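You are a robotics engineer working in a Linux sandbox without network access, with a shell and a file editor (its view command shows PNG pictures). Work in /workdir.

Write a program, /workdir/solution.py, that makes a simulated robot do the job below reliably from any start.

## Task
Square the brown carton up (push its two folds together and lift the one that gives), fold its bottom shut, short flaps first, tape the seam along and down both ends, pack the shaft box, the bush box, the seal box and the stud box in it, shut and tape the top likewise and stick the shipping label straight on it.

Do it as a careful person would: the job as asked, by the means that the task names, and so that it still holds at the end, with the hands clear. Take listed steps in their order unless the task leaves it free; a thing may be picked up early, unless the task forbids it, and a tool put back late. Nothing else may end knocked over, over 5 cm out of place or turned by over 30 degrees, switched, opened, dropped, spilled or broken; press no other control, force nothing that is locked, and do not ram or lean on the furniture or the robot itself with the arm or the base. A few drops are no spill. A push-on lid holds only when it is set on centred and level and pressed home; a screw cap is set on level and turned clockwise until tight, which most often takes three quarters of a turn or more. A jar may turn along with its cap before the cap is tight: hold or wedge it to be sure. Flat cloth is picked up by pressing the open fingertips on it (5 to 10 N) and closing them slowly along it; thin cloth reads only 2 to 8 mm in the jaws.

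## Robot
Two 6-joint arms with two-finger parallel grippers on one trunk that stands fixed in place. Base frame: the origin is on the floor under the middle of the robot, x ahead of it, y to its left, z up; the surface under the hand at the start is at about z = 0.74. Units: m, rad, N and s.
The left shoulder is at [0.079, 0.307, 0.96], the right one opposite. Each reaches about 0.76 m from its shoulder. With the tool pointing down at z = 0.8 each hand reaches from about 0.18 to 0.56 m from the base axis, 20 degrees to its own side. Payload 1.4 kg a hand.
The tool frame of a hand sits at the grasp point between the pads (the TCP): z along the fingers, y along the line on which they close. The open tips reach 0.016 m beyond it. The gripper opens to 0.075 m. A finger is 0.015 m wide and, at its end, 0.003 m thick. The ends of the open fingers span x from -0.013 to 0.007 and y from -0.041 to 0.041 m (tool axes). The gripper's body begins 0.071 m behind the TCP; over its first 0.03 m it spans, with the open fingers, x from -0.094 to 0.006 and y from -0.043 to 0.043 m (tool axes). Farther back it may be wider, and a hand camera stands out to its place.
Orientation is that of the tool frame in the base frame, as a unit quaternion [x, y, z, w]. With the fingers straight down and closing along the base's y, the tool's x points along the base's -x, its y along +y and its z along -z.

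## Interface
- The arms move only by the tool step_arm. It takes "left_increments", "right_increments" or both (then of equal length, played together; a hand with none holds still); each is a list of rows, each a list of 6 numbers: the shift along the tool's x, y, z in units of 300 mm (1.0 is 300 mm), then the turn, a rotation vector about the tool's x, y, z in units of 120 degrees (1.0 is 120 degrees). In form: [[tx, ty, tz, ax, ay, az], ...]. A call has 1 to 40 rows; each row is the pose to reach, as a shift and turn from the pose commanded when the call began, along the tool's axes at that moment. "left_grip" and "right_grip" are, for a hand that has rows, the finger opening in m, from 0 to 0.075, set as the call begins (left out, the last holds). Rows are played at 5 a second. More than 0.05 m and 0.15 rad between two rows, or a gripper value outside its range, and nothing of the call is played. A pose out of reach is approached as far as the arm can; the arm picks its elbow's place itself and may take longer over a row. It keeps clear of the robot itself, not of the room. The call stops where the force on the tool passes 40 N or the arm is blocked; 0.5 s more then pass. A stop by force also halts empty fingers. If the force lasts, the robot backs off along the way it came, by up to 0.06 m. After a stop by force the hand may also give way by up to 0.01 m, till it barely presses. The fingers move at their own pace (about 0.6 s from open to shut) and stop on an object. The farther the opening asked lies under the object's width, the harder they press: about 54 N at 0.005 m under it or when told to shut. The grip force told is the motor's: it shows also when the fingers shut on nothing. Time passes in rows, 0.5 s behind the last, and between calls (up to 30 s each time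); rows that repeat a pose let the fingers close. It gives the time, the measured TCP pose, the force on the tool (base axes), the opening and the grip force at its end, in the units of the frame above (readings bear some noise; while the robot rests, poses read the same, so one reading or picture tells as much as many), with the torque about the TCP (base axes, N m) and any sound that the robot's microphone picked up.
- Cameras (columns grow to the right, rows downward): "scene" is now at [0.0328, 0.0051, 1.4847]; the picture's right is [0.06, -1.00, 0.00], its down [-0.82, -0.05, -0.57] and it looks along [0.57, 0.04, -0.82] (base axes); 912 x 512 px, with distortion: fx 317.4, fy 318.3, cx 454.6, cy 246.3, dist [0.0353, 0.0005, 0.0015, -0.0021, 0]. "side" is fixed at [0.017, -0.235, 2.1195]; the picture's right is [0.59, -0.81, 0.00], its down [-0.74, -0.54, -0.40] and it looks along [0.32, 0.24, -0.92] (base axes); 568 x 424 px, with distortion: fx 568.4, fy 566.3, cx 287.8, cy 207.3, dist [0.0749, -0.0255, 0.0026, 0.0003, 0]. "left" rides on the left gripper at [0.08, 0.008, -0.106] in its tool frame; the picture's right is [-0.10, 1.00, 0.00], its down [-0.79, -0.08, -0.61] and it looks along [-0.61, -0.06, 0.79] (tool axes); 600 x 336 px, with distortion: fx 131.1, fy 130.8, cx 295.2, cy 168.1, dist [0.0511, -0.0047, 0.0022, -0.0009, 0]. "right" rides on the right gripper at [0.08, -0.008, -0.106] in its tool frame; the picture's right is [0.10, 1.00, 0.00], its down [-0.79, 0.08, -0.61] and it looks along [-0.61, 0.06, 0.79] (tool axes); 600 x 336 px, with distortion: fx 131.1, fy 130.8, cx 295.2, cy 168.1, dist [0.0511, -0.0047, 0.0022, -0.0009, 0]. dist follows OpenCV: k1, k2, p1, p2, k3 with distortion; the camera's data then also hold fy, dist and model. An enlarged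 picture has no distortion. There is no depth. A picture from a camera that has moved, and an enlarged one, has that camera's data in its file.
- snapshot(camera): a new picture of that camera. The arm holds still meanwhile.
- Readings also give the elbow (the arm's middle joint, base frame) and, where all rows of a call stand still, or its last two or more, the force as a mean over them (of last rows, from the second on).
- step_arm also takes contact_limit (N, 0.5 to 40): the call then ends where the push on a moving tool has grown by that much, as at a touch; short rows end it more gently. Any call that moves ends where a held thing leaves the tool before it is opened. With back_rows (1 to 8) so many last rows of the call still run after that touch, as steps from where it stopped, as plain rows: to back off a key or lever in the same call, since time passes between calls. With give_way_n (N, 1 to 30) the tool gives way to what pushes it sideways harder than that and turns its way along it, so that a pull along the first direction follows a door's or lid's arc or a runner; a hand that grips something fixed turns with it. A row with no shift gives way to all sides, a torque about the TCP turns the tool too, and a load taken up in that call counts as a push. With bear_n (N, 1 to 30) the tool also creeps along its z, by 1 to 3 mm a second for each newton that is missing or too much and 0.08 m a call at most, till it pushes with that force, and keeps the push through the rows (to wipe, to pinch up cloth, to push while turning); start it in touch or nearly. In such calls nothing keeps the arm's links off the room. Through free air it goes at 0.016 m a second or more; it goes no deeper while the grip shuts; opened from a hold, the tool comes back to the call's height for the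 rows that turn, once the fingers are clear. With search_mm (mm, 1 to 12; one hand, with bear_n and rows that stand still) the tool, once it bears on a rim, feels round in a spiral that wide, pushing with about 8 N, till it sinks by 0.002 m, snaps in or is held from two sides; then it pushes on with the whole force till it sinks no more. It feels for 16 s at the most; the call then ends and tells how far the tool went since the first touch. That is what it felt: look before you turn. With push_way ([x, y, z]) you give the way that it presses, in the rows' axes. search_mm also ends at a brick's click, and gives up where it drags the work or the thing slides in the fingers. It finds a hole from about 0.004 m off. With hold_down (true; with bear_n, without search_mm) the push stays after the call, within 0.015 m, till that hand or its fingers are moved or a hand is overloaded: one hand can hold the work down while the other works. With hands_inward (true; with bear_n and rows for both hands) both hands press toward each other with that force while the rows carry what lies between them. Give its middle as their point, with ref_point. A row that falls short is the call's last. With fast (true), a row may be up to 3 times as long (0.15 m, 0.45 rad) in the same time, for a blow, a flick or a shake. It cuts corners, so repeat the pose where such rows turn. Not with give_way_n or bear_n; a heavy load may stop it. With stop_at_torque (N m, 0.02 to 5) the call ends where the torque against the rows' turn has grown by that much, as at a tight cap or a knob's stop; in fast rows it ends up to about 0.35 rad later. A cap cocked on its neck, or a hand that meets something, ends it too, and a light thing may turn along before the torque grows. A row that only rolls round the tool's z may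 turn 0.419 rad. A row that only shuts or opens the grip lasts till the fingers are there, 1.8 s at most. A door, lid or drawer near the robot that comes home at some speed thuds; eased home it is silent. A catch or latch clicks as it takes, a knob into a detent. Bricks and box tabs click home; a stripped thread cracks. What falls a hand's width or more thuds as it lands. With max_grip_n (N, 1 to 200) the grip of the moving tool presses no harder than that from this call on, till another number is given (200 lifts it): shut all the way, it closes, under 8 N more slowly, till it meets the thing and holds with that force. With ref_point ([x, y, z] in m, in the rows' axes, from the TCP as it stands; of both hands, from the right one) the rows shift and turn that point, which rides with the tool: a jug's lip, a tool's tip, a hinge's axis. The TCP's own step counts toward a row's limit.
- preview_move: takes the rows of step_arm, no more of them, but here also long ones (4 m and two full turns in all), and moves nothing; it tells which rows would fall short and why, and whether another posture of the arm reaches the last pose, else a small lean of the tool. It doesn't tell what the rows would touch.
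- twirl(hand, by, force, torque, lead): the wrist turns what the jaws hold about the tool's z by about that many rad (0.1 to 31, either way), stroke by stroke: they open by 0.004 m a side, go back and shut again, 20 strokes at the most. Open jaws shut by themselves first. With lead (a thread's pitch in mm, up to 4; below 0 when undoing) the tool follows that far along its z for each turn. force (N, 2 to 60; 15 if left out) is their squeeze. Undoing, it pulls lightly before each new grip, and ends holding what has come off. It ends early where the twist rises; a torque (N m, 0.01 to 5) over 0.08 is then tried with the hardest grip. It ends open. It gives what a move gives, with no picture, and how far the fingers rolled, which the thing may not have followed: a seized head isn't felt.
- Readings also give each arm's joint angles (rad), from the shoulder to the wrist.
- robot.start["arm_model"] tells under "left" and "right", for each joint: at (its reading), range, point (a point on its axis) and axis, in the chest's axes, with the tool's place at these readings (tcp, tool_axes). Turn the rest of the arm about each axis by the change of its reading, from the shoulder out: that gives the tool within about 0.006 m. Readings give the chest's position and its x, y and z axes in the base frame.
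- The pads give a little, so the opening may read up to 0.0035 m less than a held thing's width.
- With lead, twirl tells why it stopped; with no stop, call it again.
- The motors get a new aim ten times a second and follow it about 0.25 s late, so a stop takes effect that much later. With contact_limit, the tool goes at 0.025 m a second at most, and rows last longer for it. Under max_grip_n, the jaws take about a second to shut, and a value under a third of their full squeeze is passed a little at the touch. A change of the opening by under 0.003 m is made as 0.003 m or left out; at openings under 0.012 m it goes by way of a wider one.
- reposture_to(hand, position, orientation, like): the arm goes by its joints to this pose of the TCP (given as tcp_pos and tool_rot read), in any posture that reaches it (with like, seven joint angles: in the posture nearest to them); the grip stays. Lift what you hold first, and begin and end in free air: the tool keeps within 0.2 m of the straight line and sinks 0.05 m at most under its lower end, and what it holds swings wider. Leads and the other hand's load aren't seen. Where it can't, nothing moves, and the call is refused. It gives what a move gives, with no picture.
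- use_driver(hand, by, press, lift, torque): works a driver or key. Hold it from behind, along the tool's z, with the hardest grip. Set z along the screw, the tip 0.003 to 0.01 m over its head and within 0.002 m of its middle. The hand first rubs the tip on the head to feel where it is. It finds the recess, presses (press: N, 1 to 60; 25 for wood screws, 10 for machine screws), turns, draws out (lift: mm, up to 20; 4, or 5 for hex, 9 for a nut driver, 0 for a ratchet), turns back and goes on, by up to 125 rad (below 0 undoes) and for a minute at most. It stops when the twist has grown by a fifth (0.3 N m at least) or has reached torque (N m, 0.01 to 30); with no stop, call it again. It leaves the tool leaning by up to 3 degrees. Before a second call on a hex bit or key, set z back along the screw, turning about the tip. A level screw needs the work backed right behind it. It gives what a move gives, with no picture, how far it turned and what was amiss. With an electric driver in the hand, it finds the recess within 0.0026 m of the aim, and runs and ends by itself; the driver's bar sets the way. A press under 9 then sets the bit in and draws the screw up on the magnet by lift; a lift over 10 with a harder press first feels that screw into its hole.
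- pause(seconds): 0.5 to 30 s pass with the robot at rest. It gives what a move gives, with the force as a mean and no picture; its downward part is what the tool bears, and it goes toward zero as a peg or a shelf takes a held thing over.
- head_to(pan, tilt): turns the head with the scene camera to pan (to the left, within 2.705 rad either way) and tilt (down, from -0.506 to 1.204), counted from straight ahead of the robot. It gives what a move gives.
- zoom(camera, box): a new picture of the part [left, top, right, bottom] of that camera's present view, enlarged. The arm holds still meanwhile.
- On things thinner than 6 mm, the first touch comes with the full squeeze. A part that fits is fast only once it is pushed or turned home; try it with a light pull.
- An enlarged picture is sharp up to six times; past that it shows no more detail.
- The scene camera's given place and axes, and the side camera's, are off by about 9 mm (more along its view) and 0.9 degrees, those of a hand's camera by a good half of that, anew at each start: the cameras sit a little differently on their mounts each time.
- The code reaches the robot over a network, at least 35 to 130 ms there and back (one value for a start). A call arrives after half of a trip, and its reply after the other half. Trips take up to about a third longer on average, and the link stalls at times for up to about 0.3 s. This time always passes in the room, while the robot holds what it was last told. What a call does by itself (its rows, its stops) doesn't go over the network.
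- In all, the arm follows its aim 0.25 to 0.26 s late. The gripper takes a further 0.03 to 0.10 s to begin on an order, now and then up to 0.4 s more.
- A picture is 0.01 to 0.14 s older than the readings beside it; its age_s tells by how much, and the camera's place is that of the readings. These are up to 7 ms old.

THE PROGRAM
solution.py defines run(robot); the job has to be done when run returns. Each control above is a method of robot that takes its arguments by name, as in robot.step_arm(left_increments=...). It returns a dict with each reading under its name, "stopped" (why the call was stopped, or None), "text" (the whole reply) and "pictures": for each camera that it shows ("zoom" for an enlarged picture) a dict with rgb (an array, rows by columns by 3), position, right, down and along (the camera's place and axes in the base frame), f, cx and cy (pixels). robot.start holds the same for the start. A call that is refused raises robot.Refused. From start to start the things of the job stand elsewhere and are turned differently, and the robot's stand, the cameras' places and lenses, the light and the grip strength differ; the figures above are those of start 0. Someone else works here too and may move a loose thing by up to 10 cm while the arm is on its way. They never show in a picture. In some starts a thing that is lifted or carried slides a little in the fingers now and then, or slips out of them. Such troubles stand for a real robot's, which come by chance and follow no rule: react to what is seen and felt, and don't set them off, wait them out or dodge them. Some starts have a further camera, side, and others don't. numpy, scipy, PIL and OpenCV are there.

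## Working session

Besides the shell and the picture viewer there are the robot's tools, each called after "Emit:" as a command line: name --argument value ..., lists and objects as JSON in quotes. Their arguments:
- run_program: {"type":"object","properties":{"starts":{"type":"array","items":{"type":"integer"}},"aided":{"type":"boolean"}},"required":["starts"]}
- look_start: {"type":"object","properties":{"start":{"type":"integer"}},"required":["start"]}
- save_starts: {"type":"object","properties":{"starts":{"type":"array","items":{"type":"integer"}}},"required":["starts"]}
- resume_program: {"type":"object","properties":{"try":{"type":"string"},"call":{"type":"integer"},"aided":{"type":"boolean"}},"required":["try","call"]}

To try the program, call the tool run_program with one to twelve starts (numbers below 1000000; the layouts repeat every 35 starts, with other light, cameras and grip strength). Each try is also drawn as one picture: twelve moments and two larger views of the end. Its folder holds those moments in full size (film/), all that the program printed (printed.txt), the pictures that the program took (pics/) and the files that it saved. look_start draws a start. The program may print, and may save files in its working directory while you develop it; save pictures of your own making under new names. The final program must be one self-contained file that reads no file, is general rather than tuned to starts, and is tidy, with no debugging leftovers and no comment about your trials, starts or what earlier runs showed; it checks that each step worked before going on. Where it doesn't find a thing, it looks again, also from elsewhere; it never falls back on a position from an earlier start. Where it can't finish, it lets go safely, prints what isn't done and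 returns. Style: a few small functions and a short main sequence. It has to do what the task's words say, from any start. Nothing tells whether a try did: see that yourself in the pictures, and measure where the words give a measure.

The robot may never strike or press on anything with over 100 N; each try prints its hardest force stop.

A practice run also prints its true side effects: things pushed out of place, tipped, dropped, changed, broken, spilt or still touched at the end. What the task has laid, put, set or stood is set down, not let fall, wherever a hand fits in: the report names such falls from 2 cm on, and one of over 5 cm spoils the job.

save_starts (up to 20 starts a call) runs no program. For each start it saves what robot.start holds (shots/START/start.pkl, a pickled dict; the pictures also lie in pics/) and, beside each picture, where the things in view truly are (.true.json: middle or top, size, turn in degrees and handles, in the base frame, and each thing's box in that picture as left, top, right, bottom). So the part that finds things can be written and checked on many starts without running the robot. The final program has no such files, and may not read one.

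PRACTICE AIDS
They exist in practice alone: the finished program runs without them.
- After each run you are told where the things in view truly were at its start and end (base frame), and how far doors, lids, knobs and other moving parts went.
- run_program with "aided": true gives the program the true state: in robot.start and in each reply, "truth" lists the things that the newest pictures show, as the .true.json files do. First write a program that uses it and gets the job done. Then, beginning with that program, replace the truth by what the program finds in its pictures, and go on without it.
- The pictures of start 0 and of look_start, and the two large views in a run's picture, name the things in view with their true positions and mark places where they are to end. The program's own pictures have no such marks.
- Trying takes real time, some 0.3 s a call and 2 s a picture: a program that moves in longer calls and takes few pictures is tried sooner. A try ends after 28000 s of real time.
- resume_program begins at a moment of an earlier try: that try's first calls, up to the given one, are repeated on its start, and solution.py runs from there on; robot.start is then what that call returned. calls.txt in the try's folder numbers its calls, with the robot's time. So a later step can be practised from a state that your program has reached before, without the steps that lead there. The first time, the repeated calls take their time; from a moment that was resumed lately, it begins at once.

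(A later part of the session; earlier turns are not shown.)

```bash
cd /workdir && sed -n 1,330p src/d_see.py
```

```text
# ---------------------------------------------------------------- seeing

# Colours by brightness (against the wood), red over green and green over blue (against grey), all as logarithms.
COLOURS = {
    'grey': lambda bright, red, yellow: np.hypot(red - 0.03, yellow - 0.03) < 0.19,
    'white': lambda bright, red, yellow: (np.hypot(red - 0.03, yellow - 0.03) < 0.19) & (bright > 0.15),
    'black': lambda bright, red, yellow: (bright < -0.75) & (yellow < 0.45) & (red < 0.35),
    'brown': lambda bright, red, yellow: (abs(red - 0.26) < 0.15) & (abs(yellow - 0.43) < 0.22),
    'orange': lambda bright, red, yellow: (red > 0.32) & (yellow > 1.5 * red + 0.03),
    'red': lambda bright, red, yellow: red > yellow + 0.25,
    'blue': lambda bright, red, yellow: yellow < -0.2,
    'green': lambda bright, red, yellow: (red < -0.15) & (yellow > 0.24),
    'yellow': lambda bright, red, yellow: (red < 0.32) & (yellow > 0.75)}
PLATE = np.array([0.156, 0.409, 0.89])   # the front left corner of the plate that carries the arms


class View:
    """A picture with its camera; grey is how a grey thing looks in it."""

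    def __init__(self, picture, error=np.eye(4), grey=(0, 0, 0)):
        self.eye = pose(picture['position'], np.column_stack([picture[k] for k in ('right', 'down', 'along')])) @ error
        self.focus = np.array([picture['f'], picture.get('fy', picture['f'])])
        self.middle = np.array([picture['cx'], picture['cy']])
        self.lens = np.array(picture.get('dist', np.zeros(5)), float)
        light = np.log(cv2.GaussianBlur(np.float32(picture['rgb']), (0, 0), 1.1) + 2)
        self.tones = np.dstack([light.mean(2), -np.diff(light)]) - np.float32(grey)
        self.size = np.array(light.shape[1::-1])
        brown = self.shows('brown')
        self.tones[..., 0] -= np.percentile(self.tones[brown, 0], 65) if brown.sum() > 500 else np.median(self.tones[..., 0])
        self.hidden = np.zeros_like(brown)

    def shows(self, colour):
        return COLOURS[colour](*np.moveaxis(self.tones, -1, 0))

    def pinkness(self):
        """Above zero on card, below it on wood."""
        return 1.5 * self.tones[..., 1] - self.tones[..., 2] + 0.08

    def pixels(self, points):
        d = (np.asarray(points, float) - self.eye[:3, 3]) @ self.eye[:3, :3]
        x, y = (np.clip(d[..., k] / np.maximum(d[..., 2], 0.02), -3, 3) for k in (0, 1))
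        k1, k2, p1, p2, k3 = self.lens
        r = x * x + y * y
        s = 1 + r * (k1 + r * (k2 + r * k3))
        bent = np.stack([x * s + 2 * p1 * x * y + p2 * (r + 2 * x * x), y * s + p1 * (r + 2 * y * y) + 2 * p2 * x * y], -1)
        return self.middle + self.focus * bent

    def sample(self, image, pixels):
        uv = np.float32(pixels).reshape(-1, pixels.shape[-2], 2)
        values = cv2.remap(np.float32(image), uv, None, cv2.INTER_LINEAR, borderMode=cv2.BORDER_REPLICATE)
        return values.reshape(pixels.shape[:-1] + image.shape[2:])

    def contains(self, pixels):
        return ((pixels > 0) & (pixels < self.size - 1)).all(-1)

    def plan(self, mask, z, step=0.004):
        """A mask of the picture laid on a level plane, and where each of its cells lies."""
        points = np.stack(np.meshgrid(np.arange(0.1, 1.05, step), np.arange(-0.85, 0.85, step), z, indexing='ij'), -1)[:, :, 0]
        pixels = self.pixels(points)
        return (self.sample(mask, pixels) > 0.5) & self.contains(pixels), points

    def cover(self, faces, shrink=1):
        """The pixels that these four-sided faces fill, in a picture that many times smaller."""
        mask = np.zeros(-(-self.size[::-1] // shrink), np.uint8)
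        for corners in np.int32(np.round(16 * self.pixels(faces) / shrink)):
            cv2.fillConvexPoly(mask, corners, 1, shift=4)
        return mask.view(bool)

    def shade(self, balls):
        """The pixels that these balls fill."""
        mask = np.zeros(self.size[::-1], np.uint8)
        depths = (balls[:, :3] - self.eye[:3, 3]) @ self.eye[:3, 2]
        for centre, radius in zip(self.pixels(balls[:, :3]), self.focus[0] * (balls[:, 3] + 0.018) / np.maximum(depths, 0.05)):
            cv2.circle(mask, tuple(map(int, centre)), int(radius), 1, -1)
        return mask.view(bool)


def look(rig, point=None, radius=None):
    """A new head picture, enlarged round the point if one is given."""
    if point is None:
        rig.wide = rig.call('snapshot', camera='scene')['pictures']['scene']
        return head_view(rig, rig.wide)
    wide = View(rig.wide, rig.mount)
    half = min(wide.size[1] / 2, wide.focus[1] * radius / np.linalg.norm(point - wide.eye[:3, 3])) * wide.size / wide.size[1]
    middle = np.clip(wide.pixels(point), half, wide.size - half)
    box = [int(round(v)) for v in (*(middle - half), *(middle + half))]
    return head_view(rig, rig.call('zoom', camera='scene', box=box)['pictures']['zoom'])


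def head_view(rig, picture):
    """A picture of the head camera, with what the robot and its loads hide in it."""
    view = View(picture, rig.mount, rig.grey)
    view.hidden = view.cover(face(PLATE * [1, -1, 1] + 0.004 * X, -0.15 * X, 2 * PLATE[1] * Y)[None])
    for hand in HANDS:
        balls = arm_balls(hand, joints(hand, rig.at(hand)), rig.riding(hand))[0]
        dull = view.shows('grey') | view.shows('black')
        view.hidden |= dull & (view.shade(np.vstack([balls[:10], np.r_[shoulder(hand), 0.07]])) | view.shade(balls[10:]) & ~view.shows('white'))
        if len(rig.load[hand]):
            view.hidden |= view.shade(balls[-len(rig.load[hand]):]) & ~view.shows('brown')
    view.hidden = ndimage.binary_dilation(view.hidden, iterations=2)
    return view


def hand_view(rig, hand):
    """A new picture of a hand's camera, whose colour cast is told by the wood and the card in it."""
    picture = rig.call('snapshot', camera=hand)['pictures'][hand]
    view = View(picture)
    view = View(picture, grey=(np.median(view.tones[view.shows('brown')], 0) - [0, 0.27, 0.48]) * [0, 1, 1] if view.shows('brown').any() else 0 * Z)
    view.hidden = (view.shows('grey') | view.shows('black')) & ~view.shows('white')
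    return view


def patches(mask, least=1):
    """The connected parts of a mask, the largest first."""
    labels, _ = ndimage.label(mask)
    sizes = np.bincount(labels.ravel())
    return [labels == i for i in np.argsort(-sizes) if i and sizes[i] >= least]


# ---------------------------------------------------------------- fitting shapes to pictures

def face(corner, a, b):
    return np.add(corner, [0 * a, a, a + b, b])


def cuboid(low, high):
    a, b, c = np.diag(np.subtract(high, low))
    return np.array([face(low + c, a, b), face(low, a, c), face(low, b, c), face(low + b, a, c), face(low + a, b, c)])


def disc(centre, radius):
    rim = np.array([centre + radius * turn(Z, a) @ X for a in range(0, 361, 30)])
    return np.array([[centre, *rim[k:k + 3]] for k in range(0, 12, 2)])


def placed(shape, values):
    """The faces of a shape; the values are its x, y and yaw, and then those that bend it."""
    return put(flat(*values[:3]), shape(*values[3:]))


def climb(score, values, steps, rounds=4):
    """The values with the highest score near these, and that score."""
    values = np.array(values, float)
    top = score(values)
    moves = [sign * move for move in np.diag(steps) if move.any() for sign in (1, -1)]
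    for scale in 0.5 ** np.arange(rounds):
        for _ in range(10):
            before = top
            for move in moves:
                trial = score(values + scale * move)
                if trial > top:
                    top, values = trial, values + scale * move
            if top == before:
                break
    return top, values


def fit_outline(view, signs, shape, starts, steps):
    """Lays a shape over the pixels that speak for it (signs above 0) and off those that speak against it."""
    small = cv2.blur(signs, (2, 2))[::2, ::2]

    def score(values):
        return small[view.cover(placed(shape, values), 2)].sum()

    starts = sorted(starts, key=score, reverse=True)[:6]
    rough = max((climb(score, values, steps, 3) for values in starts), key=lambda pair: pair[0])[1]
    return climb(score, rough, np.divide(steps, 4), 3)[1]


def agreement(view, signs, faces):
    """How well the picture bears out these faces (1 at best), and the share of them that it shows."""
    inside = view.cover(faces)
    rim = ndimage.binary_dilation(inside, iterations=12) & ~ndimage.binary_dilation(inside, iterations=3)
    known = abs(signs[inside]).sum() + 1
    spilt = np.maximum(signs[rim], 0).sum() / (abs(signs[rim]).sum() + 1)
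    shown = view.contains(view.pixels(faces)).mean() * (1 - view.hidden[inside].sum() / (inside.sum() + 1))
    return signs[inside].sum() / known - spilt, shown


def edge_pieces(faces, count=6):
    """The sides of the faces, each cut into pieces, as pairs of points."""
    shares = (np.arange(count)[:, None] + [0.1, 0.9]) / count
    return (faces[:, :, None, None] + shares[..., None] * (np.roll(faces, -1, 1) - faces)[:, :, None, None]).reshape(-1, 2, 3)


def in_sight(view, pieces, faces):
    """Which pieces of edge neither the faces nor the arms hide."""
    eye, points = view.eye[:3, 3], pieces.reshape(-1, 3)
    frames = np.stack([faces[:, 1] - faces[:, 0], faces[:, 3] - faces[:, 0]], -1)
    inverses = np.linalg.inv(np.concatenate([frames, unit_rows(np.cross(frames[..., 0], frames[..., 1]))[..., None]], -1))
    start = np.einsum('fij,fj->fi', inverses, eye - faces[:, 0])[:, None]
    way = np.einsum('fij,nj->fni', inverses, points - eye)
    share = -start[..., 2] / (way[..., 2] + 1e-12)
    met = (start + share[..., None] * way)[..., :2]
    behind = ((share < 0.997) & (abs(met - 0.5) < 0.5).all(-1)).any(0).reshape(-1, 2).any(1)
    pixels = view.pixels(pieces)
    covered = view.sample(cv2.dilate(np.uint8(view.hidden), np.ones((13, 13))), pixels).any(1)
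    return ~behind & ~covered & view.contains(pixels).all(1)


def unit_rows(vectors):
    return vectors / (np.linalg.norm(vectors, axis=-1, keepdims=True) + 1e-12)


def contrasts(view, pixels, reach):
    """For pieces of edge: their normals, and how sharp an edge lies at each whole pixel within reach beside them."""
    normals = unit_rows((pixels[:, 1] - pixels[:, 0]) @ [[0, 1], [-1, 0]])
    along = np.linspace(pixels[:, 0], pixels[:, 1], 12, axis=1)
    across = np.arange(-reach - 1, reach + 2)[:, None, None] * normals[:, None, None]
    profiles = view.sample(view.tones, along[:, None] + across).mean(2) * [1, 2, 2]
    return normals, np.linalg.norm(profiles[:, 2:] - profiles[:, :-2], axis=-1)


def edge_marks(view, faces, weights=1):
    """The weighted lengths of the pieces of edge that should show of these faces, and how sharp each of them is."""
    pieces = edge_pieces(faces)
    weights = in_sight(view, pieces, faces) * weights
    pixels = view.pixels(pieces[weights > 0])
    sharp = contrasts(view, pixels, 2)[1].max(1) if len(pixels) else np.zeros(0)
    return weights[weights > 0] * np.linalg.norm(pixels[:, 1] - pixels[:, 0], axis=1), sharp


def sharpness(view, faces, weights=1):
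    lengths, sharp = edge_marks(view, faces, weights)
    return lengths @ (sharp / (sharp + 0.2) - 0.3)


def fit_edges(view, shape, values, spread, reach=22):
    """Moves a shape, by about this spread, so that most of its edges come to lie on sharp ones in the picture."""
    faces = placed(shape, values)
    seen = in_sight(view, edge_pieces(faces), faces)
    if seen.sum() < 6:
        return values
    pixels = view.pixels(edge_pieces(faces)[seen])
    normals, sharp = contrasts(view, pixels, reach)
    marks = sharp / (sharp + 0.12) * np.linalg.norm(pixels[:, 1] - pixels[:, 0], axis=1)[:, None] / 40
    slopes = np.array([((view.pixels(edge_pieces(placed(shape, values + move))[seen]) - pixels).mean(1) * normals).sum(1) for move in np.diag(spread)])
    chance, kept = np.random.default_rng(0), np.zeros((1, len(values)))
    for width in np.geomspace(1.2, 0.04, 12):
        guesses = chance.choice(kept, 600) + chance.normal(0, width, (600, len(values))) * (chance.random((600, len(values))) < 0.6)
        offsets = np.clip(np.int32(guesses @ slopes + reach + 0.5), 0, 2 * reach)
        scores = ndimage.gaussian_filter1d(marks, 0.8 + 1.5 * width, axis=1)[np.arange(len(marks)), offsets].sum(1)
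        kept = guesses[np.argsort(0.25 * (guesses ** 2).sum(1) - scores)[:20]]
    return values + kept.mean(0) * spread


Sighting = namedtuple('Sighting', 'quality place bends')
FAIR = 0.52   # the least quality at which a fit is believed


class Looks:
    """What a thing looks like: its shape, which may bend in these ways, and the signs that a picture gives of it."""

    def __init__(self, shape, signs, radius, bends=((),), steps=(), refine=None, good=0.72, period=180):
        self.shape, self.signs, self.radius, self.bends, self.refine = shape, signs, radius, bends, refine
        self.steps, self.good, self.period = np.r_[0.07 * radius, 0.07 * radius, 8, steps], good, period
        self.middle = shape(*bends[0]).mean((0, 1))

    def match(self, view, place, share=0.75, yaws=(0,)):
        """The best fit near this place; it counts for nothing unless the picture shows that share of the thing."""
        view.eye[2, 3] += TABLE - place[2, 3]
        signs = np.float32(self.signs(view))
        turned = [place @ pose(self.middle, turn(Z, yaw)) @ pose(-self.middle) for yaw in yaws]
        values = fit_outline(view, signs, self.shape, [np.r_[T[:2, 3], yaw_of(T), bend] for T in turned for bend in self.bends], self.steps)
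        if self.refine:
            values = self.refine(view, signs, self.shape, values)
        quality, shown = agreement(view, signs, placed(self.shape, values))
        if self.refine:
            lengths, sharp = edge_marks(view, placed(self.shape, values))
            quality = 0.3 * quality + 0.7 * lengths @ (sharp > 0.07) / (lengths.sum() + 1)
        log('   match', values, round(quality, 2), round(shown, 2), keep_match(self, view, values, quality, shown))
        return Sighting(quality * (shown > share), flat(*values[:3], place[2, 3]), values[3:])

    def check(self, rig, place, *options):
        return self.match(look(rig, put(place, self.middle), self.radius), place, *options)

    def likely_places(self, view, z):
        """The places at this height that look most like the thing, the best first."""
        mask, points = view.plan(self.signs(view) > 0.5, z + self.middle[2])
        faces = self.shape(*self.bends[0]) - self.middle
        half, scores = int(np.linalg.norm(faces[..., :2], axis=-1).max() / 0.004) + 5, 0
        for yaw in range(0, self.period, 15):
            inside = np.zeros((2 * half + 1,) * 2, np.uint8)
            for corners in put(flat(0, 0, yaw), faces)[..., 1::-1]:
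                cv2.fillConvexPoly(inside, np.int32(np.round(half + corners / 0.004)), 1)
            kernel = 2.0 * inside - cv2.dilate(inside, np.ones((7, 7)))
            scores = np.maximum(scores, cv2.filter2D(np.float32(mask), -1, kernel, borderType=cv2.BORDER_CONSTANT))
        least = max(6, 0.1 * scores.max())
        while scores.max() > least:
            point = points[np.unravel_index(scores.argmax(), scores.shape)]
            scores[np.linalg.norm(points - point, axis=-1) < 0.6 * self.radius] = 0
            yield point

    def sightings(self, rig, name, guess, z):
        """Looks where the thing should be, then again with the arms aside, then all over the table, then with the head turned."""
        if guess is not None:
            yield self.check(rig, guess)
            for hand in sorted(HANDS, key=lambda hand: gap(rig.at(hand), guess)[0]):
                if rig.retire(hand):
                    yield self.check(rig, guess)
        others = [b for other in ('gun', 'leaflet') if other != name for b in rig.blocks.get(other, ())]
        about = pose(R=np.eye(3) if guess is None else guess[:3, :3]) @ pose(-self.middle)
        for pan in (0, 0.3, -0.3):
            view = turn_head(rig, pan)
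            for height in sorted({z, z if guess is None else guess[2, 3]}, reverse=True):
                points = [p for p in self.likely_places(view, height) if clearance(np.r_[p, 0][None, None], others)[0] > 0.01]
                for point in points[:3]:
                    yield self.check(rig, moved(about, point), 0.5, range(10 - self.period // 2, self.period // 2, 20))

    def search(self, rig, name, guess=None, z=TABLE):
        """The thing's place and how it is bent; the more looks it takes, the less good the best of them need be."""
        found = Sighting(0, None, ())
        for count, sighting in enumerate(self.sightings(rig, name, guess, z)):
            found = max(found, sighting, key=lambda fit: fit.quality)
            if found.quality > max(FAIR, self.good - 0.05 * count):
                break
        if rig.head[0]:
            turn_head(rig, 0)
        if found.quality < FAIR:
            raise Trouble(f'the {name} is not to be seen as it should be')
        return found.place, found.bends


def turn_head(rig, pan, tilt=1.05):
    if rig.head != (pan, tilt):
        rig.head = pan, tilt
        rig.call('head_to', pan=pan, tilt=tilt)
    return look(rig)
```

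```bash
cd /workdir && sed -n 330,601p src/d_see.py
```

```text
    return look(rig)


# ---------------------------------------------------------------- finding the things

def signs_of(colour, against):
    """Pixels of the colour, and what they enclose, speak for a thing."""
    def signs(view):
        own = ndimage.binary_fill_holes(ndimage.binary_closing(view.shows(colour), iterations=2))
        return np.where(own, 1.0, -1.0 * np.any([view.shows(other) for other in against], 0)) * ~view.hidden

    return signs


def card_signs(view):
    return np.where(view.shows('brown'), np.clip(view.pinkness() / 0.025, -1, 1), -1.0 * view.shows('grey')) * ~view.hidden * (view.tones[..., 0] > -1.6)


def gun_shape():
    """Its red hub and handle."""
    return np.vstack([disc(np.array([0.037, 0.009, 0.053]), 0.038), cuboid(np.array([-0.15, -0.028, 0.016]), [-0.021, -0.007, 0.041])])


def label_shape():
    return face([-0.057, -0.038, 0], 0.114 * X, 0.076 * Y)[None]


def tube_shape(near):
    """The carton on its long wall; its near end reaches so far."""
    def faces(shear):
        corner, depth, length = np.array([-near, -LENGTH, 0.003]), (near + DEPTH + FLAP) * X, 2 * LENGTH * Y
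        side = 2 * WIDTH * turn(X, -shear) @ -Y + 0.004 * Z
        return np.array([face(corner, depth, length), face(corner + side, depth, length), face(corner, depth, side), face(corner + length, depth, side)])

    return faces


def skewed(degrees):
    return np.eye(3) + np.radians(degrees) * np.outer(X, Y)


def upright_shape(end):
    """The standing carton: its four flaps, then its four walls."""
    def faces(skew, *angles):
        flaps, walls = [], []
        for way, angle in zip((Y, -Y, X, -X), angles):
            along, inward = np.cross(Z, way), np.sin(np.radians(angle)) * -way + np.cos(np.radians(angle)) * Z
            half, foot = along * [WIDTH, LENGTH, 0], way * [WIDTH, LENGTH, 0]
            hinge = foot + (CREASE[end] - 0.0035 * abs(way[1])) * Z + 0.002 * np.cross(along, inward)
            flaps.append(face(hinge - half + 0.002 * along, 2 * half - 0.004 * along, FLAP * inward))
            walls.append(face(foot + 0.0015 * (way - along) - half, 2 * half + 0.003 * along, CREASE[end] * Z))
        return np.array(flaps + walls) @ skewed(skew)

    return faces


def shut_shape(end):
    return lambda skew: cuboid(np.array([-WIDTH - 0.0015, -LENGTH - 0.0015, 0]), [WIDTH + 0.0015, LENGTH + 0.0015, CREASE[end] + 0.002]) @ skewed(skew)


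def refine_walls(view, signs, shape, values, bends=(3,)):
    """Fits the edges from several beginnings, since shadows and the leaflet can lead the outline astray."""
    spread, given = np.r_[0.007, 0.007, 2.5, bends], values[3:]
    for _ in range(2):
        starts = [np.r_[values[:3] + move, given] for move in np.vstack([np.zeros(3), np.diag([0.016, 0.016, 7]), -np.diag([0.016, 0.016, 7])])]
        values = max((fit_edges(view, shape, start, spread) for start in starts), key=lambda fit: sharpness(view, placed(shape, fit)))
    return values


def refine_tube(view, signs, shape, values):
    """Tries other shears that leave the upper wall in place, since the outline tells little of the shear."""
    def sheared(shear):
        shift = 2 * WIDTH * (np.cos(np.radians(shear)) - np.cos(np.radians(values[3]))) * turn(Z, values[2]) @ Y
        return fit_edges(view, shape, np.r_[values[:3] + shift, shear], spread)

    spread = np.array([0.006, 0.006, 2, 3.5])
    fits = map(sheared, {max(2, round(values[3]) + more) for more in range(-21, 29, 7)})
    return fit_edges(view, shape, max(fits, key=lambda fit: sharpness(view, placed(shape, fit)) - 100 * (fit[3] < -2)), spread)


def refine_upright(view, signs, shape, values):
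    """Finds each flap's angle by where its edges show, the free one above all, and fits all edges."""
    def score(k, angle):
        faces = placed(shape, np.r_[values[:4 + k], angle, values[5 + k:]])
        weights = np.kron(np.eye(8)[k], np.repeat([0, 0.3, 1, 0.3], 6))
        return sharpness(view, faces, weights) + 0.12 * small[view.cover(faces, 2)].sum() - 0.05 * abs(angle - values[4 + k])

    small = cv2.blur(signs, (2, 2))[::2, ::2]
    values = refine_walls(view, signs, shape, values, (3, 0.1, 0.1, 4, 4))
    for _ in range(2):
        for k in (3, 2, 0, 1):
            values[4 + k] = max(np.arange(-12, 93 if k > 1 else 120, 3), key=lambda angle: score(k, angle))
        values = fit_edges(view, shape, values, np.array([0.005, 0.005, 2, 3, 4, 4, 4, 4]))
    return values


BOX_COLOURS = dict(zip(BOXES, ('blue', 'green', 'yellow', 'red')))
LOOKS = {name: Looks(lambda name=name: cuboid(*np.array(SHAPES[name][0])), signs_of(colour, ('brown', 'orange', *BOX_COLOURS.values())), 0.13)
         for name, colour in BOX_COLOURS.items()}
LOOKS.update({
    'gun': Looks(gun_shape, signs_of('red', ('brown', 'orange', 'grey')), 0.18, period=360),
    'label': Looks(label_shape, signs_of('white', ('brown', 'orange', 'black')), 0.125),
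    'tube': Looks(tube_shape(DEPTH + FLAP), card_signs, 0.27, [(2,), (25,), (55,), (90,)], [6], refine_tube, 0.66),
    'tipped': Looks(tube_shape(DEPTH + 0.004), card_signs, 0.25, [(90,)], [0], refine_walls)})
for end in CREASE:
    LOOKS[end] = Looks(upright_shape(end), card_signs, 0.25, [(0, 0, 0, 0, 0), (0, 95, 95, 0, 0), (0, 90, 90, 0, 40), (0, 90, 90, 53, 53)], [0] * 5, refine_upright, 0.62)
    LOOKS[end + ' shut'] = Looks(shut_shape(end), card_signs, 0.25, [(0,)], [0], refine_walls)


def plate_edges(view):
    """Pieces of the plate's edge that the retired arms leave in sight, and how sharp an edge, and the first one outward, is beside them."""
    front, side, z = PLATE
    corners = np.array([[-0.07, -side, z], [front, -side, z], [front, side, z], [-0.07, side, z]])
    pieces = edge_pieces(corners[None], 24)[:72]
    pieces = pieces[view.contains(view.pixels(pieces) + [0, 6]).all(1) & (abs(pieces[:, :, 0] - 0.06) > 0.066).all(1)]
    normals, sharp = contrasts(view, view.pixels(pieces), 32)
    sharp = np.minimum(sharp, 0.25)
    return pieces.mean(1), normals, sharp, sharp - np.pad(np.maximum.accumulate(sharp, 1), ((0, 0), (4, 0)))[:, :-4]


def calibrate(rig, views):
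    """Finds how the head camera sits on its mount, from the edges of the robot's own plate."""
    def mount(u):
        return pose(u[:3] * [0.006, 0.006, 0.011], Rotation.from_rotvec(0.009 * u[3:]).as_matrix())

    def offsets(u):
        return np.concatenate([((view.pixels(put(view.eye @ np.linalg.inv(mount(u)) @ np.linalg.inv(view.eye), points)) - view.pixels(points)) * normals).sum(1)
                               for view, (points, normals, _, _) in zip(views, edges)])

    edges = [plate_edges(view) for view in views]
    sharp, first = (np.vstack([edge[k] for edge in edges]) for k in (2, 3))
    slopes, places, u = np.array([offsets(step) for step in np.eye(6)]), np.arange(-32, 33), np.zeros(6)
    for blur in (3, 2, 1.3, 1):
        guesses = u + np.random.default_rng(0).normal(0, 0.15 * blur ** 2, (8000, 6))
        marks = ndimage.gaussian_filter1d(np.clip(first, 0, 0.08), blur, axis=1)
        u = guesses[(marks[np.arange(len(marks)), np.clip(np.int32(np.round(guesses @ slopes)) + 32, 0, 64)].sum(1) - 0.01 * (guesses ** 2).sum(1)).argmax()]
    for reach in (3, 2):
        window = sharp * (abs(places - offsets(u)[:, None]) <= reach)
        peak = window ** 2 * (window > 0.6 * window.max(1, keepdims=True))
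        found, weights = peak @ places / (peak.sum(1) + 1e-9), np.clip(window.max(1) / 0.05 - 0.3, 0, 1)
        u = least_squares(lambda v: np.r_[2 * np.arctan(1.5 * weights * (offsets(v) - found)), v], u).x
    log('mount', u, np.sort(abs(offsets(u) - found))[::8], keep_plate(edges, found, weights))
    rig.mount = mount(u)


def balance(rig):
    """Finds the head camera's colour cast from the grey plate and the flat carton, which is the pinkest of what is brown."""
    view = View(rig.wide)
    rig.grey = np.median(view.tones[view.cover(face([0.05, -0.15, PLATE[2]], 0.07 * X, 0.3 * Y)[None])], 0) * [0, 1, 1]
    view = View(rig.wide, grey=rig.grey)
    rig.grey[2] -= np.percentile(cv2.blur(view.pinkness(), (5, 5))[cv2.erode(np.uint8(view.shows('brown')), np.ones((7, 7))) > 0], 92) - 0.028


def find_table(rig, view):
    """The table's edges and the leaflet that stands on it."""
    wood, points = view.plan(view.shows('brown'), TABLE)
    top = points[patches(ndimage.binary_opening(wood, iterations=2))[0]]
    edge = np.percentile(top[:, 0], 0.3) + 0.012
    right, left = np.percentile(top[top[:, 0] < edge + 0.4, 1], [0.2, 99.8])
    rig.table = block(pose(), [edge, right, -2], [edge + 0.7, left, 0])
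    rig.blocks['table'] = [block(pose(), [edge - 0.02, right, 0.6], [1.2, left, TABLE])]
    pale = view.plan(view.shows('white') & ~view.hidden, TABLE)[0] & (points[..., 0] > edge + 0.35)
    pale = ndimage.binary_fill_holes(ndimage.binary_closing(pale, iterations=3))
    for sheet in patches(ndimage.binary_opening(pale, np.ones((3, 40))), 1000)[:1]:
        foot = np.percentile(points[sheet, 0], 1)
        low, high = np.percentile(points[sheet & (points[..., 0] < foot + 0.06), 1], [1, 99])
        rig.blocks['leaflet'] = [block(pose([foot - 0.005, 0, TABLE], turn(Y, 12)), [0, low - 0.01, 0], [0.12, high + 0.01, 0.29])]
        log('leaflet', round(foot, 3), round(low, 3), round(high, 3))
    log('table', round(edge, 3), round(right, 3), round(left, 3))


def find(rig, name):
    """Where the gun or a box lies."""
    return note(rig, name, LOOKS[name].search(rig, name, rig.places.get(name))[0])


def has_moved(rig, hand, name):
    """Whether the camera of the hand that is about to take a thing misses it at a place where it had not missed it before."""
    place, before = rig.places[name], rig.missed.get(name)
    found = LOOKS[name].match(hand_view(rig, hand), place, 0.1)
    if found.quality > 0.4 and gap(found.place, place)[0] < 0.028 or before is not None and gap(before, place)[0] < 0.012:
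        return False
    rig.missed[name] = place
    return True


def find_label(rig):
    """Where the label lies on its feeder; its free end is the one toward the robot."""
    F = rig.places['label'] = LOOKS['label'].search(rig, 'label', rig.places.get('label'), TABLE + 0.075)[0]
    note(rig, 'feeder', moved(F, 0.026 * F[:3, 0] - 0.075 * Z))
    return F


def find_tube(rig):
    """Where the carton lies on its long wall, and how far it is opened."""
    C, (shear,) = LOOKS['tube'].search(rig, 'carton', rig.places.get('carton'))
    return note_tube(rig, C, shear)


def find_carton(rig, shape):
    """Where the squared carton is, which must be in this shape; how its flaps stand is kept too."""
    C, bends = LOOKS[re.sub(' (open|ajar)', '', shape)].search(rig, 'carton', rig.places['carton'])
    rig.flaps = dict(zip(('left', 'right', 'far', 'near'), bends[1:]))
    return note(rig, 'carton', C, shape)


def find_held_carton(rig, end):
    """Where the carton is while the left hand holds it shut; if too little of it shows, where it was last seen."""
    found = LOOKS[end + ' shut'].check(rig, rig.places['carton'], 0.3)
    return note(rig, 'carton', found.place if found.quality > 0.65 else rig.places['carton'], end + ' shut')


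def find_roller(rig, guess):
    """Two ways across the line of sight to the middle of the gun's roller, and a point on that line; None if its black end is hidden."""
    R, view = (rig.at('right') @ np.linalg.inv(TAPING_GRASP))[:3, :3], look(rig, guess, 0.11)
    end = view.cover(put(pose(guess, R), np.vstack([disc(up * Z, 0.012) for up in (0.0245, 0.027)])))
    ring = ndimage.binary_dilation(end, iterations=9) & ~ndimage.binary_dilation(end, iterations=3)
    box = ndimage.find_objects(np.uint8(ring))[0]

    def share(mask, where):
        return cv2.matchTemplate(np.float32(mask), np.float32(where[box] / where.sum()), cv2.TM_CCORR)

    black = view.shows('black')
    scores = (share(black, end) - share(black, ring)) * (share(view.shows('brown') | view.shows('orange'), ring) > 0.3)
    shifts = np.stack(np.meshgrid(np.arange(scores.shape[1]) - box[1].start, np.arange(scores.shape[0]) - box[0].start), -1)
    shifts = shifts / view.focus * ((guess - view.eye[:3, 3]) @ view.eye[:3, 2])
    scores = cv2.GaussianBlur(scores, (0, 0), 1.5) * (np.linalg.norm(shifts, axis=-1) < 0.032)
    point = guess + view.eye[:3, :2] @ shifts[np.unravel_index(scores.argmax(), scores.shape)]
    log('   roller', scores.max().round(2), ((point - guess) * 1000).round())
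    return (axes(point - view.eye[:3, 3], Z).T[:2], point) if scores.max() > 0.62 else None


def taped_share(rig, C, end):
    """The share of the seam that is seen to be under tape."""
    view = look(rig, put(C, CREASE[end] * Z), 0.17)
    pixels = view.pixels(put(C, [[[x, y, CREASE[end] + 0.003] for x in (-0.004, 0.004)] for y in np.linspace(-0.11, 0.11, 40)]))
    return (view.sample(view.shows('orange'), pixels) > 0.5).all(1).sum() / ((view.sample(view.hidden, pixels) < 0.5).all(1).sum() + 0.1)


def is_packed(rig, C, name):
    """Whether the left hand's camera, or else the head's, sees the box inside the carton."""
    def sees(view):
        inner = view.cover(put(C, face([-0.075, -0.11, BOXES[name][2]], 0.15 * X, 0.22 * Y))[None])
        inner &= view.cover(put(C, face([-WIDTH, -LENGTH, CREASE['top'] + FLAP], 2 * WIDTH * X, 2 * LENGTH * Y))[None])
        return (inner & view.shows(BOX_COLOURS[name])).sum() > 25

    return sees(hand_view(rig, 'left')) or sees(look(rig, put(C, 0.05 * Z), 0.2))


def find_laid_label(rig, P):
    """Where the label lies on the carton, about at the place P."""
    found = LOOKS['label'].check(rig, P, 0.4)
    if found.quality < 0.4:
        raise Trouble('the label is not on the carton')
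    return found.place


def survey(rig):
    """Takes the arms aside and finds everything."""
    rig.blocks['table'] = [block(pose(), [0.15, -1, 0.6], [1.2, 1, TABLE + 0.08])]
    rig.retire()
    turn_head(rig, 0, 1.2)
    steep = rig.wide
    turn_head(rig, 0)
    balance(rig)
    calibrate(rig, [head_view(rig, steep), head_view(rig, rig.wide)])
    find_table(rig, head_view(rig, rig.wide))
    find_tube(rig)
    find_label(rig)
    for name in ('gun', *BOXES):
        find(rig, name)
    rig.places['gun home'] = rig.places['gun']
```

```bash
cd /workdir && sed -n 1,400p src/e_job.py
```

```text
# ---------------------------------------------------------------- picking and placing

def pick(rig, hand, name, grasp, width, force):
    """Takes a thing by this grasp (a pose in its frame) and lifts it a little; False if the jaws missed it."""
    place, gun = rig.places[name], name == 'gun'
    T, above = place @ grasp, (0.07 if gun else 0.055) * Z
    behind = moved(T, -0.022 * gun * place[:3, 0])
    rig.travel(hand, moved(behind, above), min(0.075, width + 0.03))
    if has_moved(rig, hand, name):
        return False
    rig.track({hand: [moved(behind, above - 0.015 * Z), behind] + [T] * gun}, cap=3)
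    rig.grip(hand, 0, force)
    rig.shift(**{hand: above - 0.017 * Z})
    if abs(rig.opening(hand) - width) > 0.007:
        rig.move({hand: T})
        rig.grip(hand, 0.075)
        rig.shift(**{hand: above})
        return False
    rig.holds[hand], rig.grasps[hand], rig.load[hand] = name, grasp, balls_of(name, np.linalg.inv(grasp))
    del rig.blocks[name]
    return True


def persist(rig, action):
    """Does something with a thing in the hand, and begins anew if the thing slips out."""
    for _ in range(4):
        try:
            return action()
        except Slipped as slip:
            print(slip)
            rig.withdraw()
            find(rig, slip.name)
    raise Trouble('a thing kept slipping from the fingers')


def release(rig, hand, place, spread=0.03):
    name = rig.holds.pop(hand)
    rig.grip(hand, min(0.075, rig.opening(hand) + spread))
    rig.load[hand] = NOTHING
    note(rig, name, place)


def set_down(rig, hand, place):
    T, up = place @ rig.grasps[hand], 0.075 if rig.holds[hand] == 'gun' else 0.065
    rig.travel(hand, moved(T, 0.04 * Z), step=0.03)
    rig.track({hand: moved(T, 0.015 * Z)}, tries=2)
    rig.move({hand: [moved(rig.told[hand], -0.015 * Z), moved(T, -0.002 * Z)]}, 0.008)
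    release(rig, hand, place)
    rig.shift(**{hand: up * Z})


def on_table(rig, points):
    """How far the outermost of these points lies inside the table's edges."""
    return -clearance(np.c_[points[:, :2], np.full((len(points), 2), [-1, 0])][:, None], [rig.table]).max()


def spots(xs, ys, yaws, z=TABLE):
    return [flat(x, y, yaw, z) for x in xs for y in ys for yaw in yaws]


def drag(rig, start, goal, points, feet, weight, friction):
    """Slides the carton, which rests on these feet, with a fingertip of each hand on its top, at the first of its points that serves."""
    path = [between(start, goal, s) for s in np.linspace(0, 1, 9)]
    touches, others = {}, [None] * 3
    for hand in HANDS:
        def balls(poses):
            return arm_balls(hand, np.array([joints(hand, T) for T in poses[::4]]), hand_balls(0))

        def room(poses):
            apart = min(clearance(mine[None], [], theirs)[0] for mine, theirs in zip(balls(poses), others))
            return min(0.012, apart - 0.01, rig.rate(hand, [moved(T, up * Z) for T in poses[::4] for up in (0.01, 0.04)], ('carton',)))

        touches[hand] = best([[tip(put(T, point), aim(-azimuth * SIGN[hand], lean)) for T in path]
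                              for point in points[hand] for lean in (25, 10, 37) for azimuth in (45, 20, 70, 0)], room, -0.005)
        others = balls(touches[hand])
    for hand, poses in touches.items():
        rig.travel(hand, moved(poses[0], 0.04 * Z), 0)
    rig.track({hand: moved(poses[0], 0.012 * Z) for hand, poses in touches.items()}, cap=3)
    rig.move({hand: poses[0] for hand, poses in touches.items()}, 0.01)
    down = 4 + weight / 2
    legs = {hand: np.diff([tip_of(T) for T in poses], axis=0) for hand, poses in touches.items()}
    work = friction * (2 * down + weight) * np.linalg.norm(np.diff([put(T, feet) for T in path], axis=0), axis=2).mean(1)
    shares = work / (sum((leg ** 2).sum(1) for leg in legs.values()) + 1e-12)
    rig.move({hand: [pushing(hand, poses[0], -down * Z)]
              + [pushing(hand, T, share * leg - down * Z) for T, share, leg in zip(poses[1:], shares, legs[hand])]
              for hand, poses in touches.items()}, 0.01)
    rig.shift(left=0.05 * Z, right=0.05 * Z)


# ---------------------------------------------------------------- the gun

TAPING_GRASP = pose(HANDLE, aim(180))


def plain_grasp(lean):
    return pose(HANDLE, aim(0, lean))


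def gun_room(rig, place, grasps):
    """Room to spare for the gun at this place, and for the hand at these grasps."""
    balls = balls_of('gun', moved(place, 0.012 * Z))
    room = clearance(balls[None], rig.obstacles(('gun', 'table')))[0]
    return min(room, on_table(rig, balls[6:]), *(rig.rate('right', moved(place @ G, up * Z), ('gun',), 0.05) + 0.3 * (up - 0.01) for G in grasps for up in (0.01, 0.05)))


def take_gun(rig, grasp):
    for _ in range(4):
        if 'right' in rig.holds:
            return
        find(rig, 'gun')
        if not pick(rig, 'right', 'gun', grasp, 0.022, 200):
            rig.retire('right')
    if 'right' not in rig.holds:
        raise Trouble('the tape gun could not be taken')


def move_gun(rig, grasp, place):
    def carry():
        take_gun(rig, grasp)
        set_down(rig, 'right', place)

    persist(rig, carry)


def turning_place(rig, C, height, lean):
    """The room at the place on the carton where the gun can lie so that the hand can take it either way round, and that place."""
    def room(T):
        poses = [moved(T @ G, up * Z) for G in (plain_grasp(lean), TAPING_GRASP) for up in (0.02, 0.055)]
        spare = 0.1 * margin('right', poses)
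        return spare - 0.05 if spare < 0 else min(clearance(balls_of('gun', T)[None], rig.obstacles(('gun', 'carton', 'table')))[0], rig.rate('right', poses, ('gun', 'carton'), 0.05))

    xs, ys = (np.arange(-0.06, 0.07, 0.03), np.arange(-0.24, 0.04, 0.03)) if height < 0.05 else ((-0.03, 0), (-0.06, -0.03, 0, 0.03))
    places = [pose(put(C, [x, y, height]), turn(Z, yaw)) @ pose([-0.03, 0, 0]) for x in xs for y in ys for yaw in range(-100, -20, 10)]
    return max(((room(T), T) for T in places), key=lambda pair: pair[0])


def park_gun(rig):
    """Lays the gun, held for taping, as far to the right as there is room."""
    places = spots(np.arange(0.25, 0.6, 0.03), np.arange(-0.63, -0.1, 0.03), range(75, 300, 15))
    places = sorted((T for T in places if margin('right', T @ TAPING_GRASP) > 0.12), key=lambda T: balls_of('gun', T)[:, 1].max())
    place = next((T for T in places if gun_room(rig, T, [TAPING_GRASP]) > 0.012), None)
    if place is None:
        raise Trouble('there is no room for the tape gun')
    move_gun(rig, TAPING_GRASP, place)


def home_lean(rig, ignore=()):
    return best((15, 25, 8, 0), lambda lean: min(0.015, rig.rate('right', [moved(rig.places['gun home'] @ plain_grasp(lean), up * Z) for up in (0, 0.065)], ('gun', 'table') + ignore)))


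def ready_gun(rig):
    """Turns the gun round, since the wrist can tape with it only when it holds it back to front."""
    lean = home_lean(rig)
    move_gun(rig, plain_grasp(lean), turning_place(rig, rig.places['carton'], 0.012, lean)[1])
    park_gun(rig)


def return_gun(rig):
    """Turns the gun round again on the finished carton and lays it where it was found."""
    lean = home_lean(rig)
    move_gun(rig, TAPING_GRASP, turning_place(rig, find_carton(rig, 'top shut'), CREASE['top'] + 0.003, lean)[1])
    move_gun(rig, plain_grasp(lean), rig.places['gun home'])
    rig.retire()
    if not near(find(rig, 'gun'), rig.places['gun home'], 0.03, 20):
        move_gun(rig, plain_grasp(lean), rig.places['gun home'])


# ---------------------------------------------------------------- squaring and turning

def at_fold(C, hand, point, lean=45):
    return C @ tip(point, turn(X, -lean * SIGN[hand]) @ aim(0))


def fold_at(angle):
    """The right fold of the carton as it is opened."""
    return np.array([0, -0.12, 0.004]) + 0.168 * turn(X, -angle) @ -Y


def clamp(C, hand, centre, pitch, out=0.0):
    """Fingertips against an end wall."""
    R = turn(Y, pitch) @ axes(turn(X, -78 * SIGN[hand]) @ -Z, Z)
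    return C @ tip(centre + (0.12 + out) * SIGN[hand] * Y - 0.005 * R[:, 0], R)


# For each quarter turn: the tilts (0 is bottom up), how far the bottom reaches, the grip point and the jaws' opening.
TURNS = {1: ((-90, 0), DEPTH + FLAP, np.array([0, 0, 0.02]), 0.05),
         2: ((0, -90), DEPTH + 0.004, np.array([0.02, 0, 0]), 0.05),
         3: ((-90, -180), DEPTH + 0.004, np.array([0.02, 0, 0.01]), 0.035)}


def quarter_turn(number, start, goal):
    """Frames, grip points and angles by which the carton is turned."""
    tilts, bottom, grip, _ = TURNS[number]

    def height(tilt):
        up = np.cos(np.radians(tilt))
        return max(-up * bottom, up * (DEPTH + FLAP)) + 0.089 * abs(np.sin(np.radians(tilt)))

    shares = np.r_[0, np.linspace(0, 1, 10), 1]
    lifts = np.r_[0, np.full(10, 0.03), 0]
    turned = shares * (tilts[1] - tilts[0])
    return [(between(start, goal, s), (height(tilts[0] + a) + lift) * Z + turn(Y, a) @ grip, a + 90 * (number > 1))
            for s, a, lift in zip(shares, turned, lifts)]


def turn_plan(rig, number, start, goal, ignore=()):
    """The room that a quarter turn leaves, and each hand's best roll for it."""
    stages, rolls, spare = quarter_turn(number, start, goal), {}, 1

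    def rate(hand, roll):
        poses = [clamp(C, hand, p, a + roll) for C, p, a in stages[4:9:2]]
        poses += [clamp(C, hand, p, a + roll, out) for C, p, a in (stages[0], stages[-1]) for out in (0, 0.02)]
        return rig.rate(hand, poses, ('carton',) + ignore, TURNS[number][3])

    for hand in HANDS[::-1]:
        room, rolls[hand] = max((rate(hand, roll), roll) for roll in (-90, -75, -60, -45))
        spare = min(spare, room)
        if ignore and spare < -0.01:
            break
    return spare, rolls


def stations():
    """Places where the carton faces the robot, so that both hands reach it alike."""
    return [flat(x, y, np.degrees(np.arctan2(y, x - 0.06)) + skew)
            for x in (0.39, 0.42, 0.45, 0.48) for y in np.arange(0, 0.21, 0.03) for skew in (-6, -3, 0, 3)]


def outline(C, low, high):
    return put(C, [[x, y, 0] for x in (low[0], high[0]) for y in (low[1], high[1])])


def standing_room(rig, C, half):
    """Room round the carton that reaches so far across, and how safely it stands on the table."""
    rim = np.vstack([rod([x, -0.125, 0.03], [x, 0.125, 0.03], 0, 4) for x in (-half, half)])
    return min(clearance(np.c_[put(C, rim[:, :3]), rim[:, 3]][None], rig.obstacles(('carton', 'table', *BOXES)))[0],
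               on_table(rig, outline(C, [-0.04, -0.12], [0.04, 0.12])) - 0.015)


def rate_station(rig, C):
    room = min(standing_room(rig, C, 0.137), 0.01 + 0.1 * swing_poses(C, C, 'bottom')[0])
    return room if room < 0 else min(room, *(turn_plan(rig, n, C, C, tuple(BOXES))[0] for n in TURNS))


def rate_bench(rig, C):
    """How well the open carton stands for folding its short flaps and for packing."""
    return min(standing_room(rig, C, 0.1), 0.1 * swing_poses(C, C, 'bottom')[0], 0.1 * margin('left', inside(C, 'stud box', -0.036, 0.012, 0.02, 0)),
               rig.rate('left', long_flap(C, 'top', 'left', -1, 0, 0.025, 0.03), ('carton', *BOXES)),
               *(short_flap_skew(rig, C, end, hand)[0] for hand in HANDS for end in CREASE))


def rate_squaring(rig, C, station):
    boxes = tuple(BOXES)
    poses = {'left': [at_fold(C, 'left', [0, 0.14, 0.02]), at_fold(C, 'left', [0, 0.12, 0.03], 62)],
             'right': [nudge(C, 0.01, 0, 0.03), cradle(C, 10, 0.06), cradle(C, 90), cradle(C, 135)]}
    rim = np.vstack([rod([x, -0.29, 0.02], [x, 0.12, 0.02], 0, 9) for x in (-0.137, 0, 0.137)])
    room = clearance(np.c_[put(C, rim[:, :3]), rim[:, 3]][None], rig.obstacles(boxes + ('carton', 'table')))[0]
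    spare = min(room, on_table(rig, outline(C, [-0.05, -0.29], [0.05, 0.14])) - 0.01,
                *(rig.rate(hand, poses[hand], boxes + ('carton', 'table')) for hand in HANDS))
    return spare if spare < -0.003 else min(spare, turn_plan(rig, 1, C, station, boxes)[0])


def flat_room(C):
    return block(C, [-0.145, -0.3, 0], [0.145, 0.135, 0.2])


def choose_places(rig):
    """Where the carton is turned, where its flaps are folded, where it is taped and where it is squared."""
    now = rig.places['carton']
    station = best(stations(), lambda C: min(rate_station(rig, C), 0.01) - 0.02 * gap(C, flat(0.44, 0, 0))[0], -0.005)
    bench = best([station] + spots((0.39, 0.42, 0.45), (0, 0.04, 0.08), (0, 8)), lambda C: min(rate_bench(rig, C), 0.01) - 0.01 * gap(C, station)[0], 0)
    options = spots(np.arange(0.38, 0.49, 0.02), np.arange(0, 0.22, 0.03), range(-1, 24, 6))
    awkward = [name for name in BOXES if not box_grasps(rig, name, rig.places[name])]
    squaring = best(options, lambda C: min(rate_squaring(rig, C, station), 0.01) - 0.01 * gap(C, now)[0]
                    - 0.002 * sum(stands_clear(name, rig.places[name], ([flat_room(C)], None)) < 0 for name in awkward), -0.007)
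    rig.places.update(station=station, bench=bench, squaring=squaring, **{end + ' taping': taping_place(rig, end, bench) for end in CREASE})


LEFT_FOLD, RUN_UP, JAWS = 0.121 * Y, 0.016 * Y, 0.028


def squeeze(C, right, fold, force, left_lean=38, lift=1):
    """Commands under which the right hand, at this pose, pushes its fold toward the left fingertip."""
    way = C[:3, :3] @ unit(LEFT_FOLD - fold) * force
    return {'left': pushing('left', at_fold(C, 'left', LEFT_FOLD, left_lean), -way * [0.85, 0.85, 0] - (2 + 0.25 * force) * Z),
            'right': pushing('right', right, way + lift * Z)}


def span(rig):
    return np.linalg.norm(tip_of(rig.at('left')) - tip_of(rig.at('right')))


def nudge(C, jaws, angle, out=0.0):
    """The right hand with its upper fingertip in the middle of the fold; at angle 0 the lower one is on the table."""
    reach = (jaws / 2 + 0.003) * np.sqrt(0.5)
    return at_fold(C, 'right', fold_at(angle) + [0, -0.002 - reach - out, reach - 0.006])


def meet_folds(rig, C, jaws):
    """Stands the left fingertip on the table as a stop and pushes the carton up to it; C is where it then lies."""
    poses = {'left': at_fold(C, 'left', LEFT_FOLD, 38), 'right': nudge(C, jaws, 0, 0.03)}
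    for hand, T in poses.items():
        rig.travel(hand, moved(T, 0.035 * Z), jaws * (hand == 'right'))
    rig.track({hand: moved(T, 0.012 * Z) for hand, T in poses.items()}, cap=3)
    rig.move({hand: [T, pushing(hand, T, -(7 if hand == 'left' else 3) * Z)] for hand, T in poses.items()}, 0.008)
    hover = (rig.at('right')[2, 3] - poses['right'][2, 3] + 0.002) * Z
    rig.track({'right': [moved(nudge(C, jaws, 0, out), hover) for out in (0.03, 0.015)]}, cap=2, step=0.008)
    log('hover', hover[2], rig.at('right')[2, 3] - poses['right'][2, 3] - hover[2], tip_of(rig.at('left'))[2])
    return rig.move(squeeze(C, moved(nudge(C, jaws, 0), hover), fold_at(0), 10, lift=0), 0.006)


def press_folds(rig, C, jaws, stages):
    steps = [squeeze(C, nudge(C, jaws, angle), fold_at(angle), force) for angle, force in stages]
    rig.move({hand: [step[hand] for step in steps] for hand in HANDS}, 0.008)


def crack_open(rig, C, jaws):
    """Pushes the folds together and lifts the right one, which gives; False if the carton stayed flat."""
    if not meet_folds(rig, C, jaws):
        return False
    before = span(rig)
    for stages in (((2, 24), (2, 24), (5, 24), (5, 24), (9, 22)), ((16, 16), (22, 12), (27, 10))):
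        press_folds(rig, C, jaws, stages)
        log('crack', true_shear(rig), round(1000 * (span(rig) - before), 1))
        if span(rig) < before - 0.025:
            return False
    for stages in (((33, 8.5), (40, 7.5)), ((50, 7), (60, 6.5))):
        if span(rig) > before - 0.005:
            press_folds(rig, C, jaws, ((20, 4), (5, 2)))
            return False
        press_folds(rig, C, jaws, stages)
        log('crack', true_shear(rig), round(1000 * (span(rig) - before), 1))
    return True


def cradle(C, angle, out=0.0):
    """The right jaws, open by JAWS, astride the right fold."""
    below = max(angle, 45)
    lower = JAWS * np.sqrt(0.5) / np.sin(np.radians(below)) * turn(X, -below) @ Y
    return at_fold(C, 'right', fold_at(angle) + lower + JAWS / 2 * turn(X, -45) @ Z - out * Y)


def lift_fold(rig, C, angles):
    """Lifts the fold in the right jaws through these angles; False if the carton does not follow."""
    steps = [squeeze(C, cradle(C, a), fold_at(a), np.interp(a, [10, 22, 30, 45, 60, 90], [18, 14, 11.5, 8.5, 6.5, 4.5]),
                     np.interp(a, [10, 30, 75, 105], [38, 45, 45, 62])) for a in angles]
    rig.insist({hand: [step[hand] for step in steps] for hand in HANDS}, 0.009, {'right': JAWS})
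    log('lift', angles[-1], true_shear(rig), rig.at('right')[:3, 3] - cradle(C, angles[-1])[:3, 3], tip_of(rig.at('left')) - put(C, LEFT_FOLD), round(span(rig), 3))
    if span(rig) < np.linalg.norm(LEFT_FOLD - fold_at(angles[-1])) + 0.03:
        return True
    rig.insist({'right': [cradle(C, a) for a in np.linspace(angles[-1], 10, 6)]}, 0.012)
    rig.grip('right', 0.07)
    rig.insist({'right': cradle(C, 10, 0.07)}, 0.012)
    return False


def take_fold(rig, C, shear):
    """Stands the left fingertip down as a stop and lifts the fold of a carton that is ajar already."""
    stop, angle = at_fold(C, 'left', LEFT_FOLD, 38), max(13, shear)
    rig.travel('left', moved(stop, 0.035 * Z), 0)
    rig.move({'left': [stop, pushing('left', stop, -7 * Z)]}, 0.008)
    rig.travel('right', cradle(C, angle, 0.07), 0.07)
    rig.move({'right': [cradle(C, angle, 0.05), cradle(C, angle, RUN_UP[1])]}, 0.012)
    rig.grip('right', JAWS)
    return all(lift_fold(rig, C, (a,)) for a in (14, 22, 30, 45, 60) if a > shear)


def square_up(rig):
    """Opens the carton and bends it past square, so that it springs back to square."""
    for jaws in (0.007, 0.01, 0.004, 0.007, 0.01, None):
        C, shear = find_tube(rig)
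        if abs(shear - 90) < 12:
            return
        if jaws is None or shear > 90:
            raise Trouble('the carton could not be squared')
        C = (place_flat(rig) if shear < 15 else C) @ pose(RUN_UP)
        opened = crack_open(rig, C, jaws) if shear < 5.5 else take_fold(rig, C, shear)
        if opened and all(lift_fold(rig, C, angles) for angles in ((75,), (90, 105), (120,), (130,))):
            rig.call('pause', seconds=30)
            rig.insist({'right': [cradle(C, a) for a in (120, 105, 90)] + [backed(cradle(C, 85), 0.04)]}, 0.012)
            rig.insist({'left': at_fold(C, 'left', LEFT_FOLD + [0, 0.03, 0.004], 62)}, 0.012)
            rig.shift(left=C[:3, :3] @ [0, 0.03, 0.06])
        else:
            rig.shift(left=C[:3, :3] @ [0, 0.02, 0.05], right=C[:3, :3] @ [0, -0.05, 0.03])


def turn_over(rig, number, before, after):
    """Turns the carton by a quarter between both hands and sets it down at the station."""
    start = find_tube(rig)[0] if before == 'lying' else find_carton(rig, before)
    spare, rolls = turn_plan(rig, number, start, rig.places['station'])
    log('turn', number, spare, rolls)
    if spare < -0.035:
        raise Trouble('the carton stands where it cannot be turned')
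    plan = quarter_turn(number, start, rig.places['station'])

    def poses(stages, out=0.0, force=0.0):
        return {hand: [pushing(hand, clamp(C, hand, p, a + rolls[hand], out), -force * SIGN[hand] * C[:3, 1]) for C, p, a in stages] for hand in HANDS}
```

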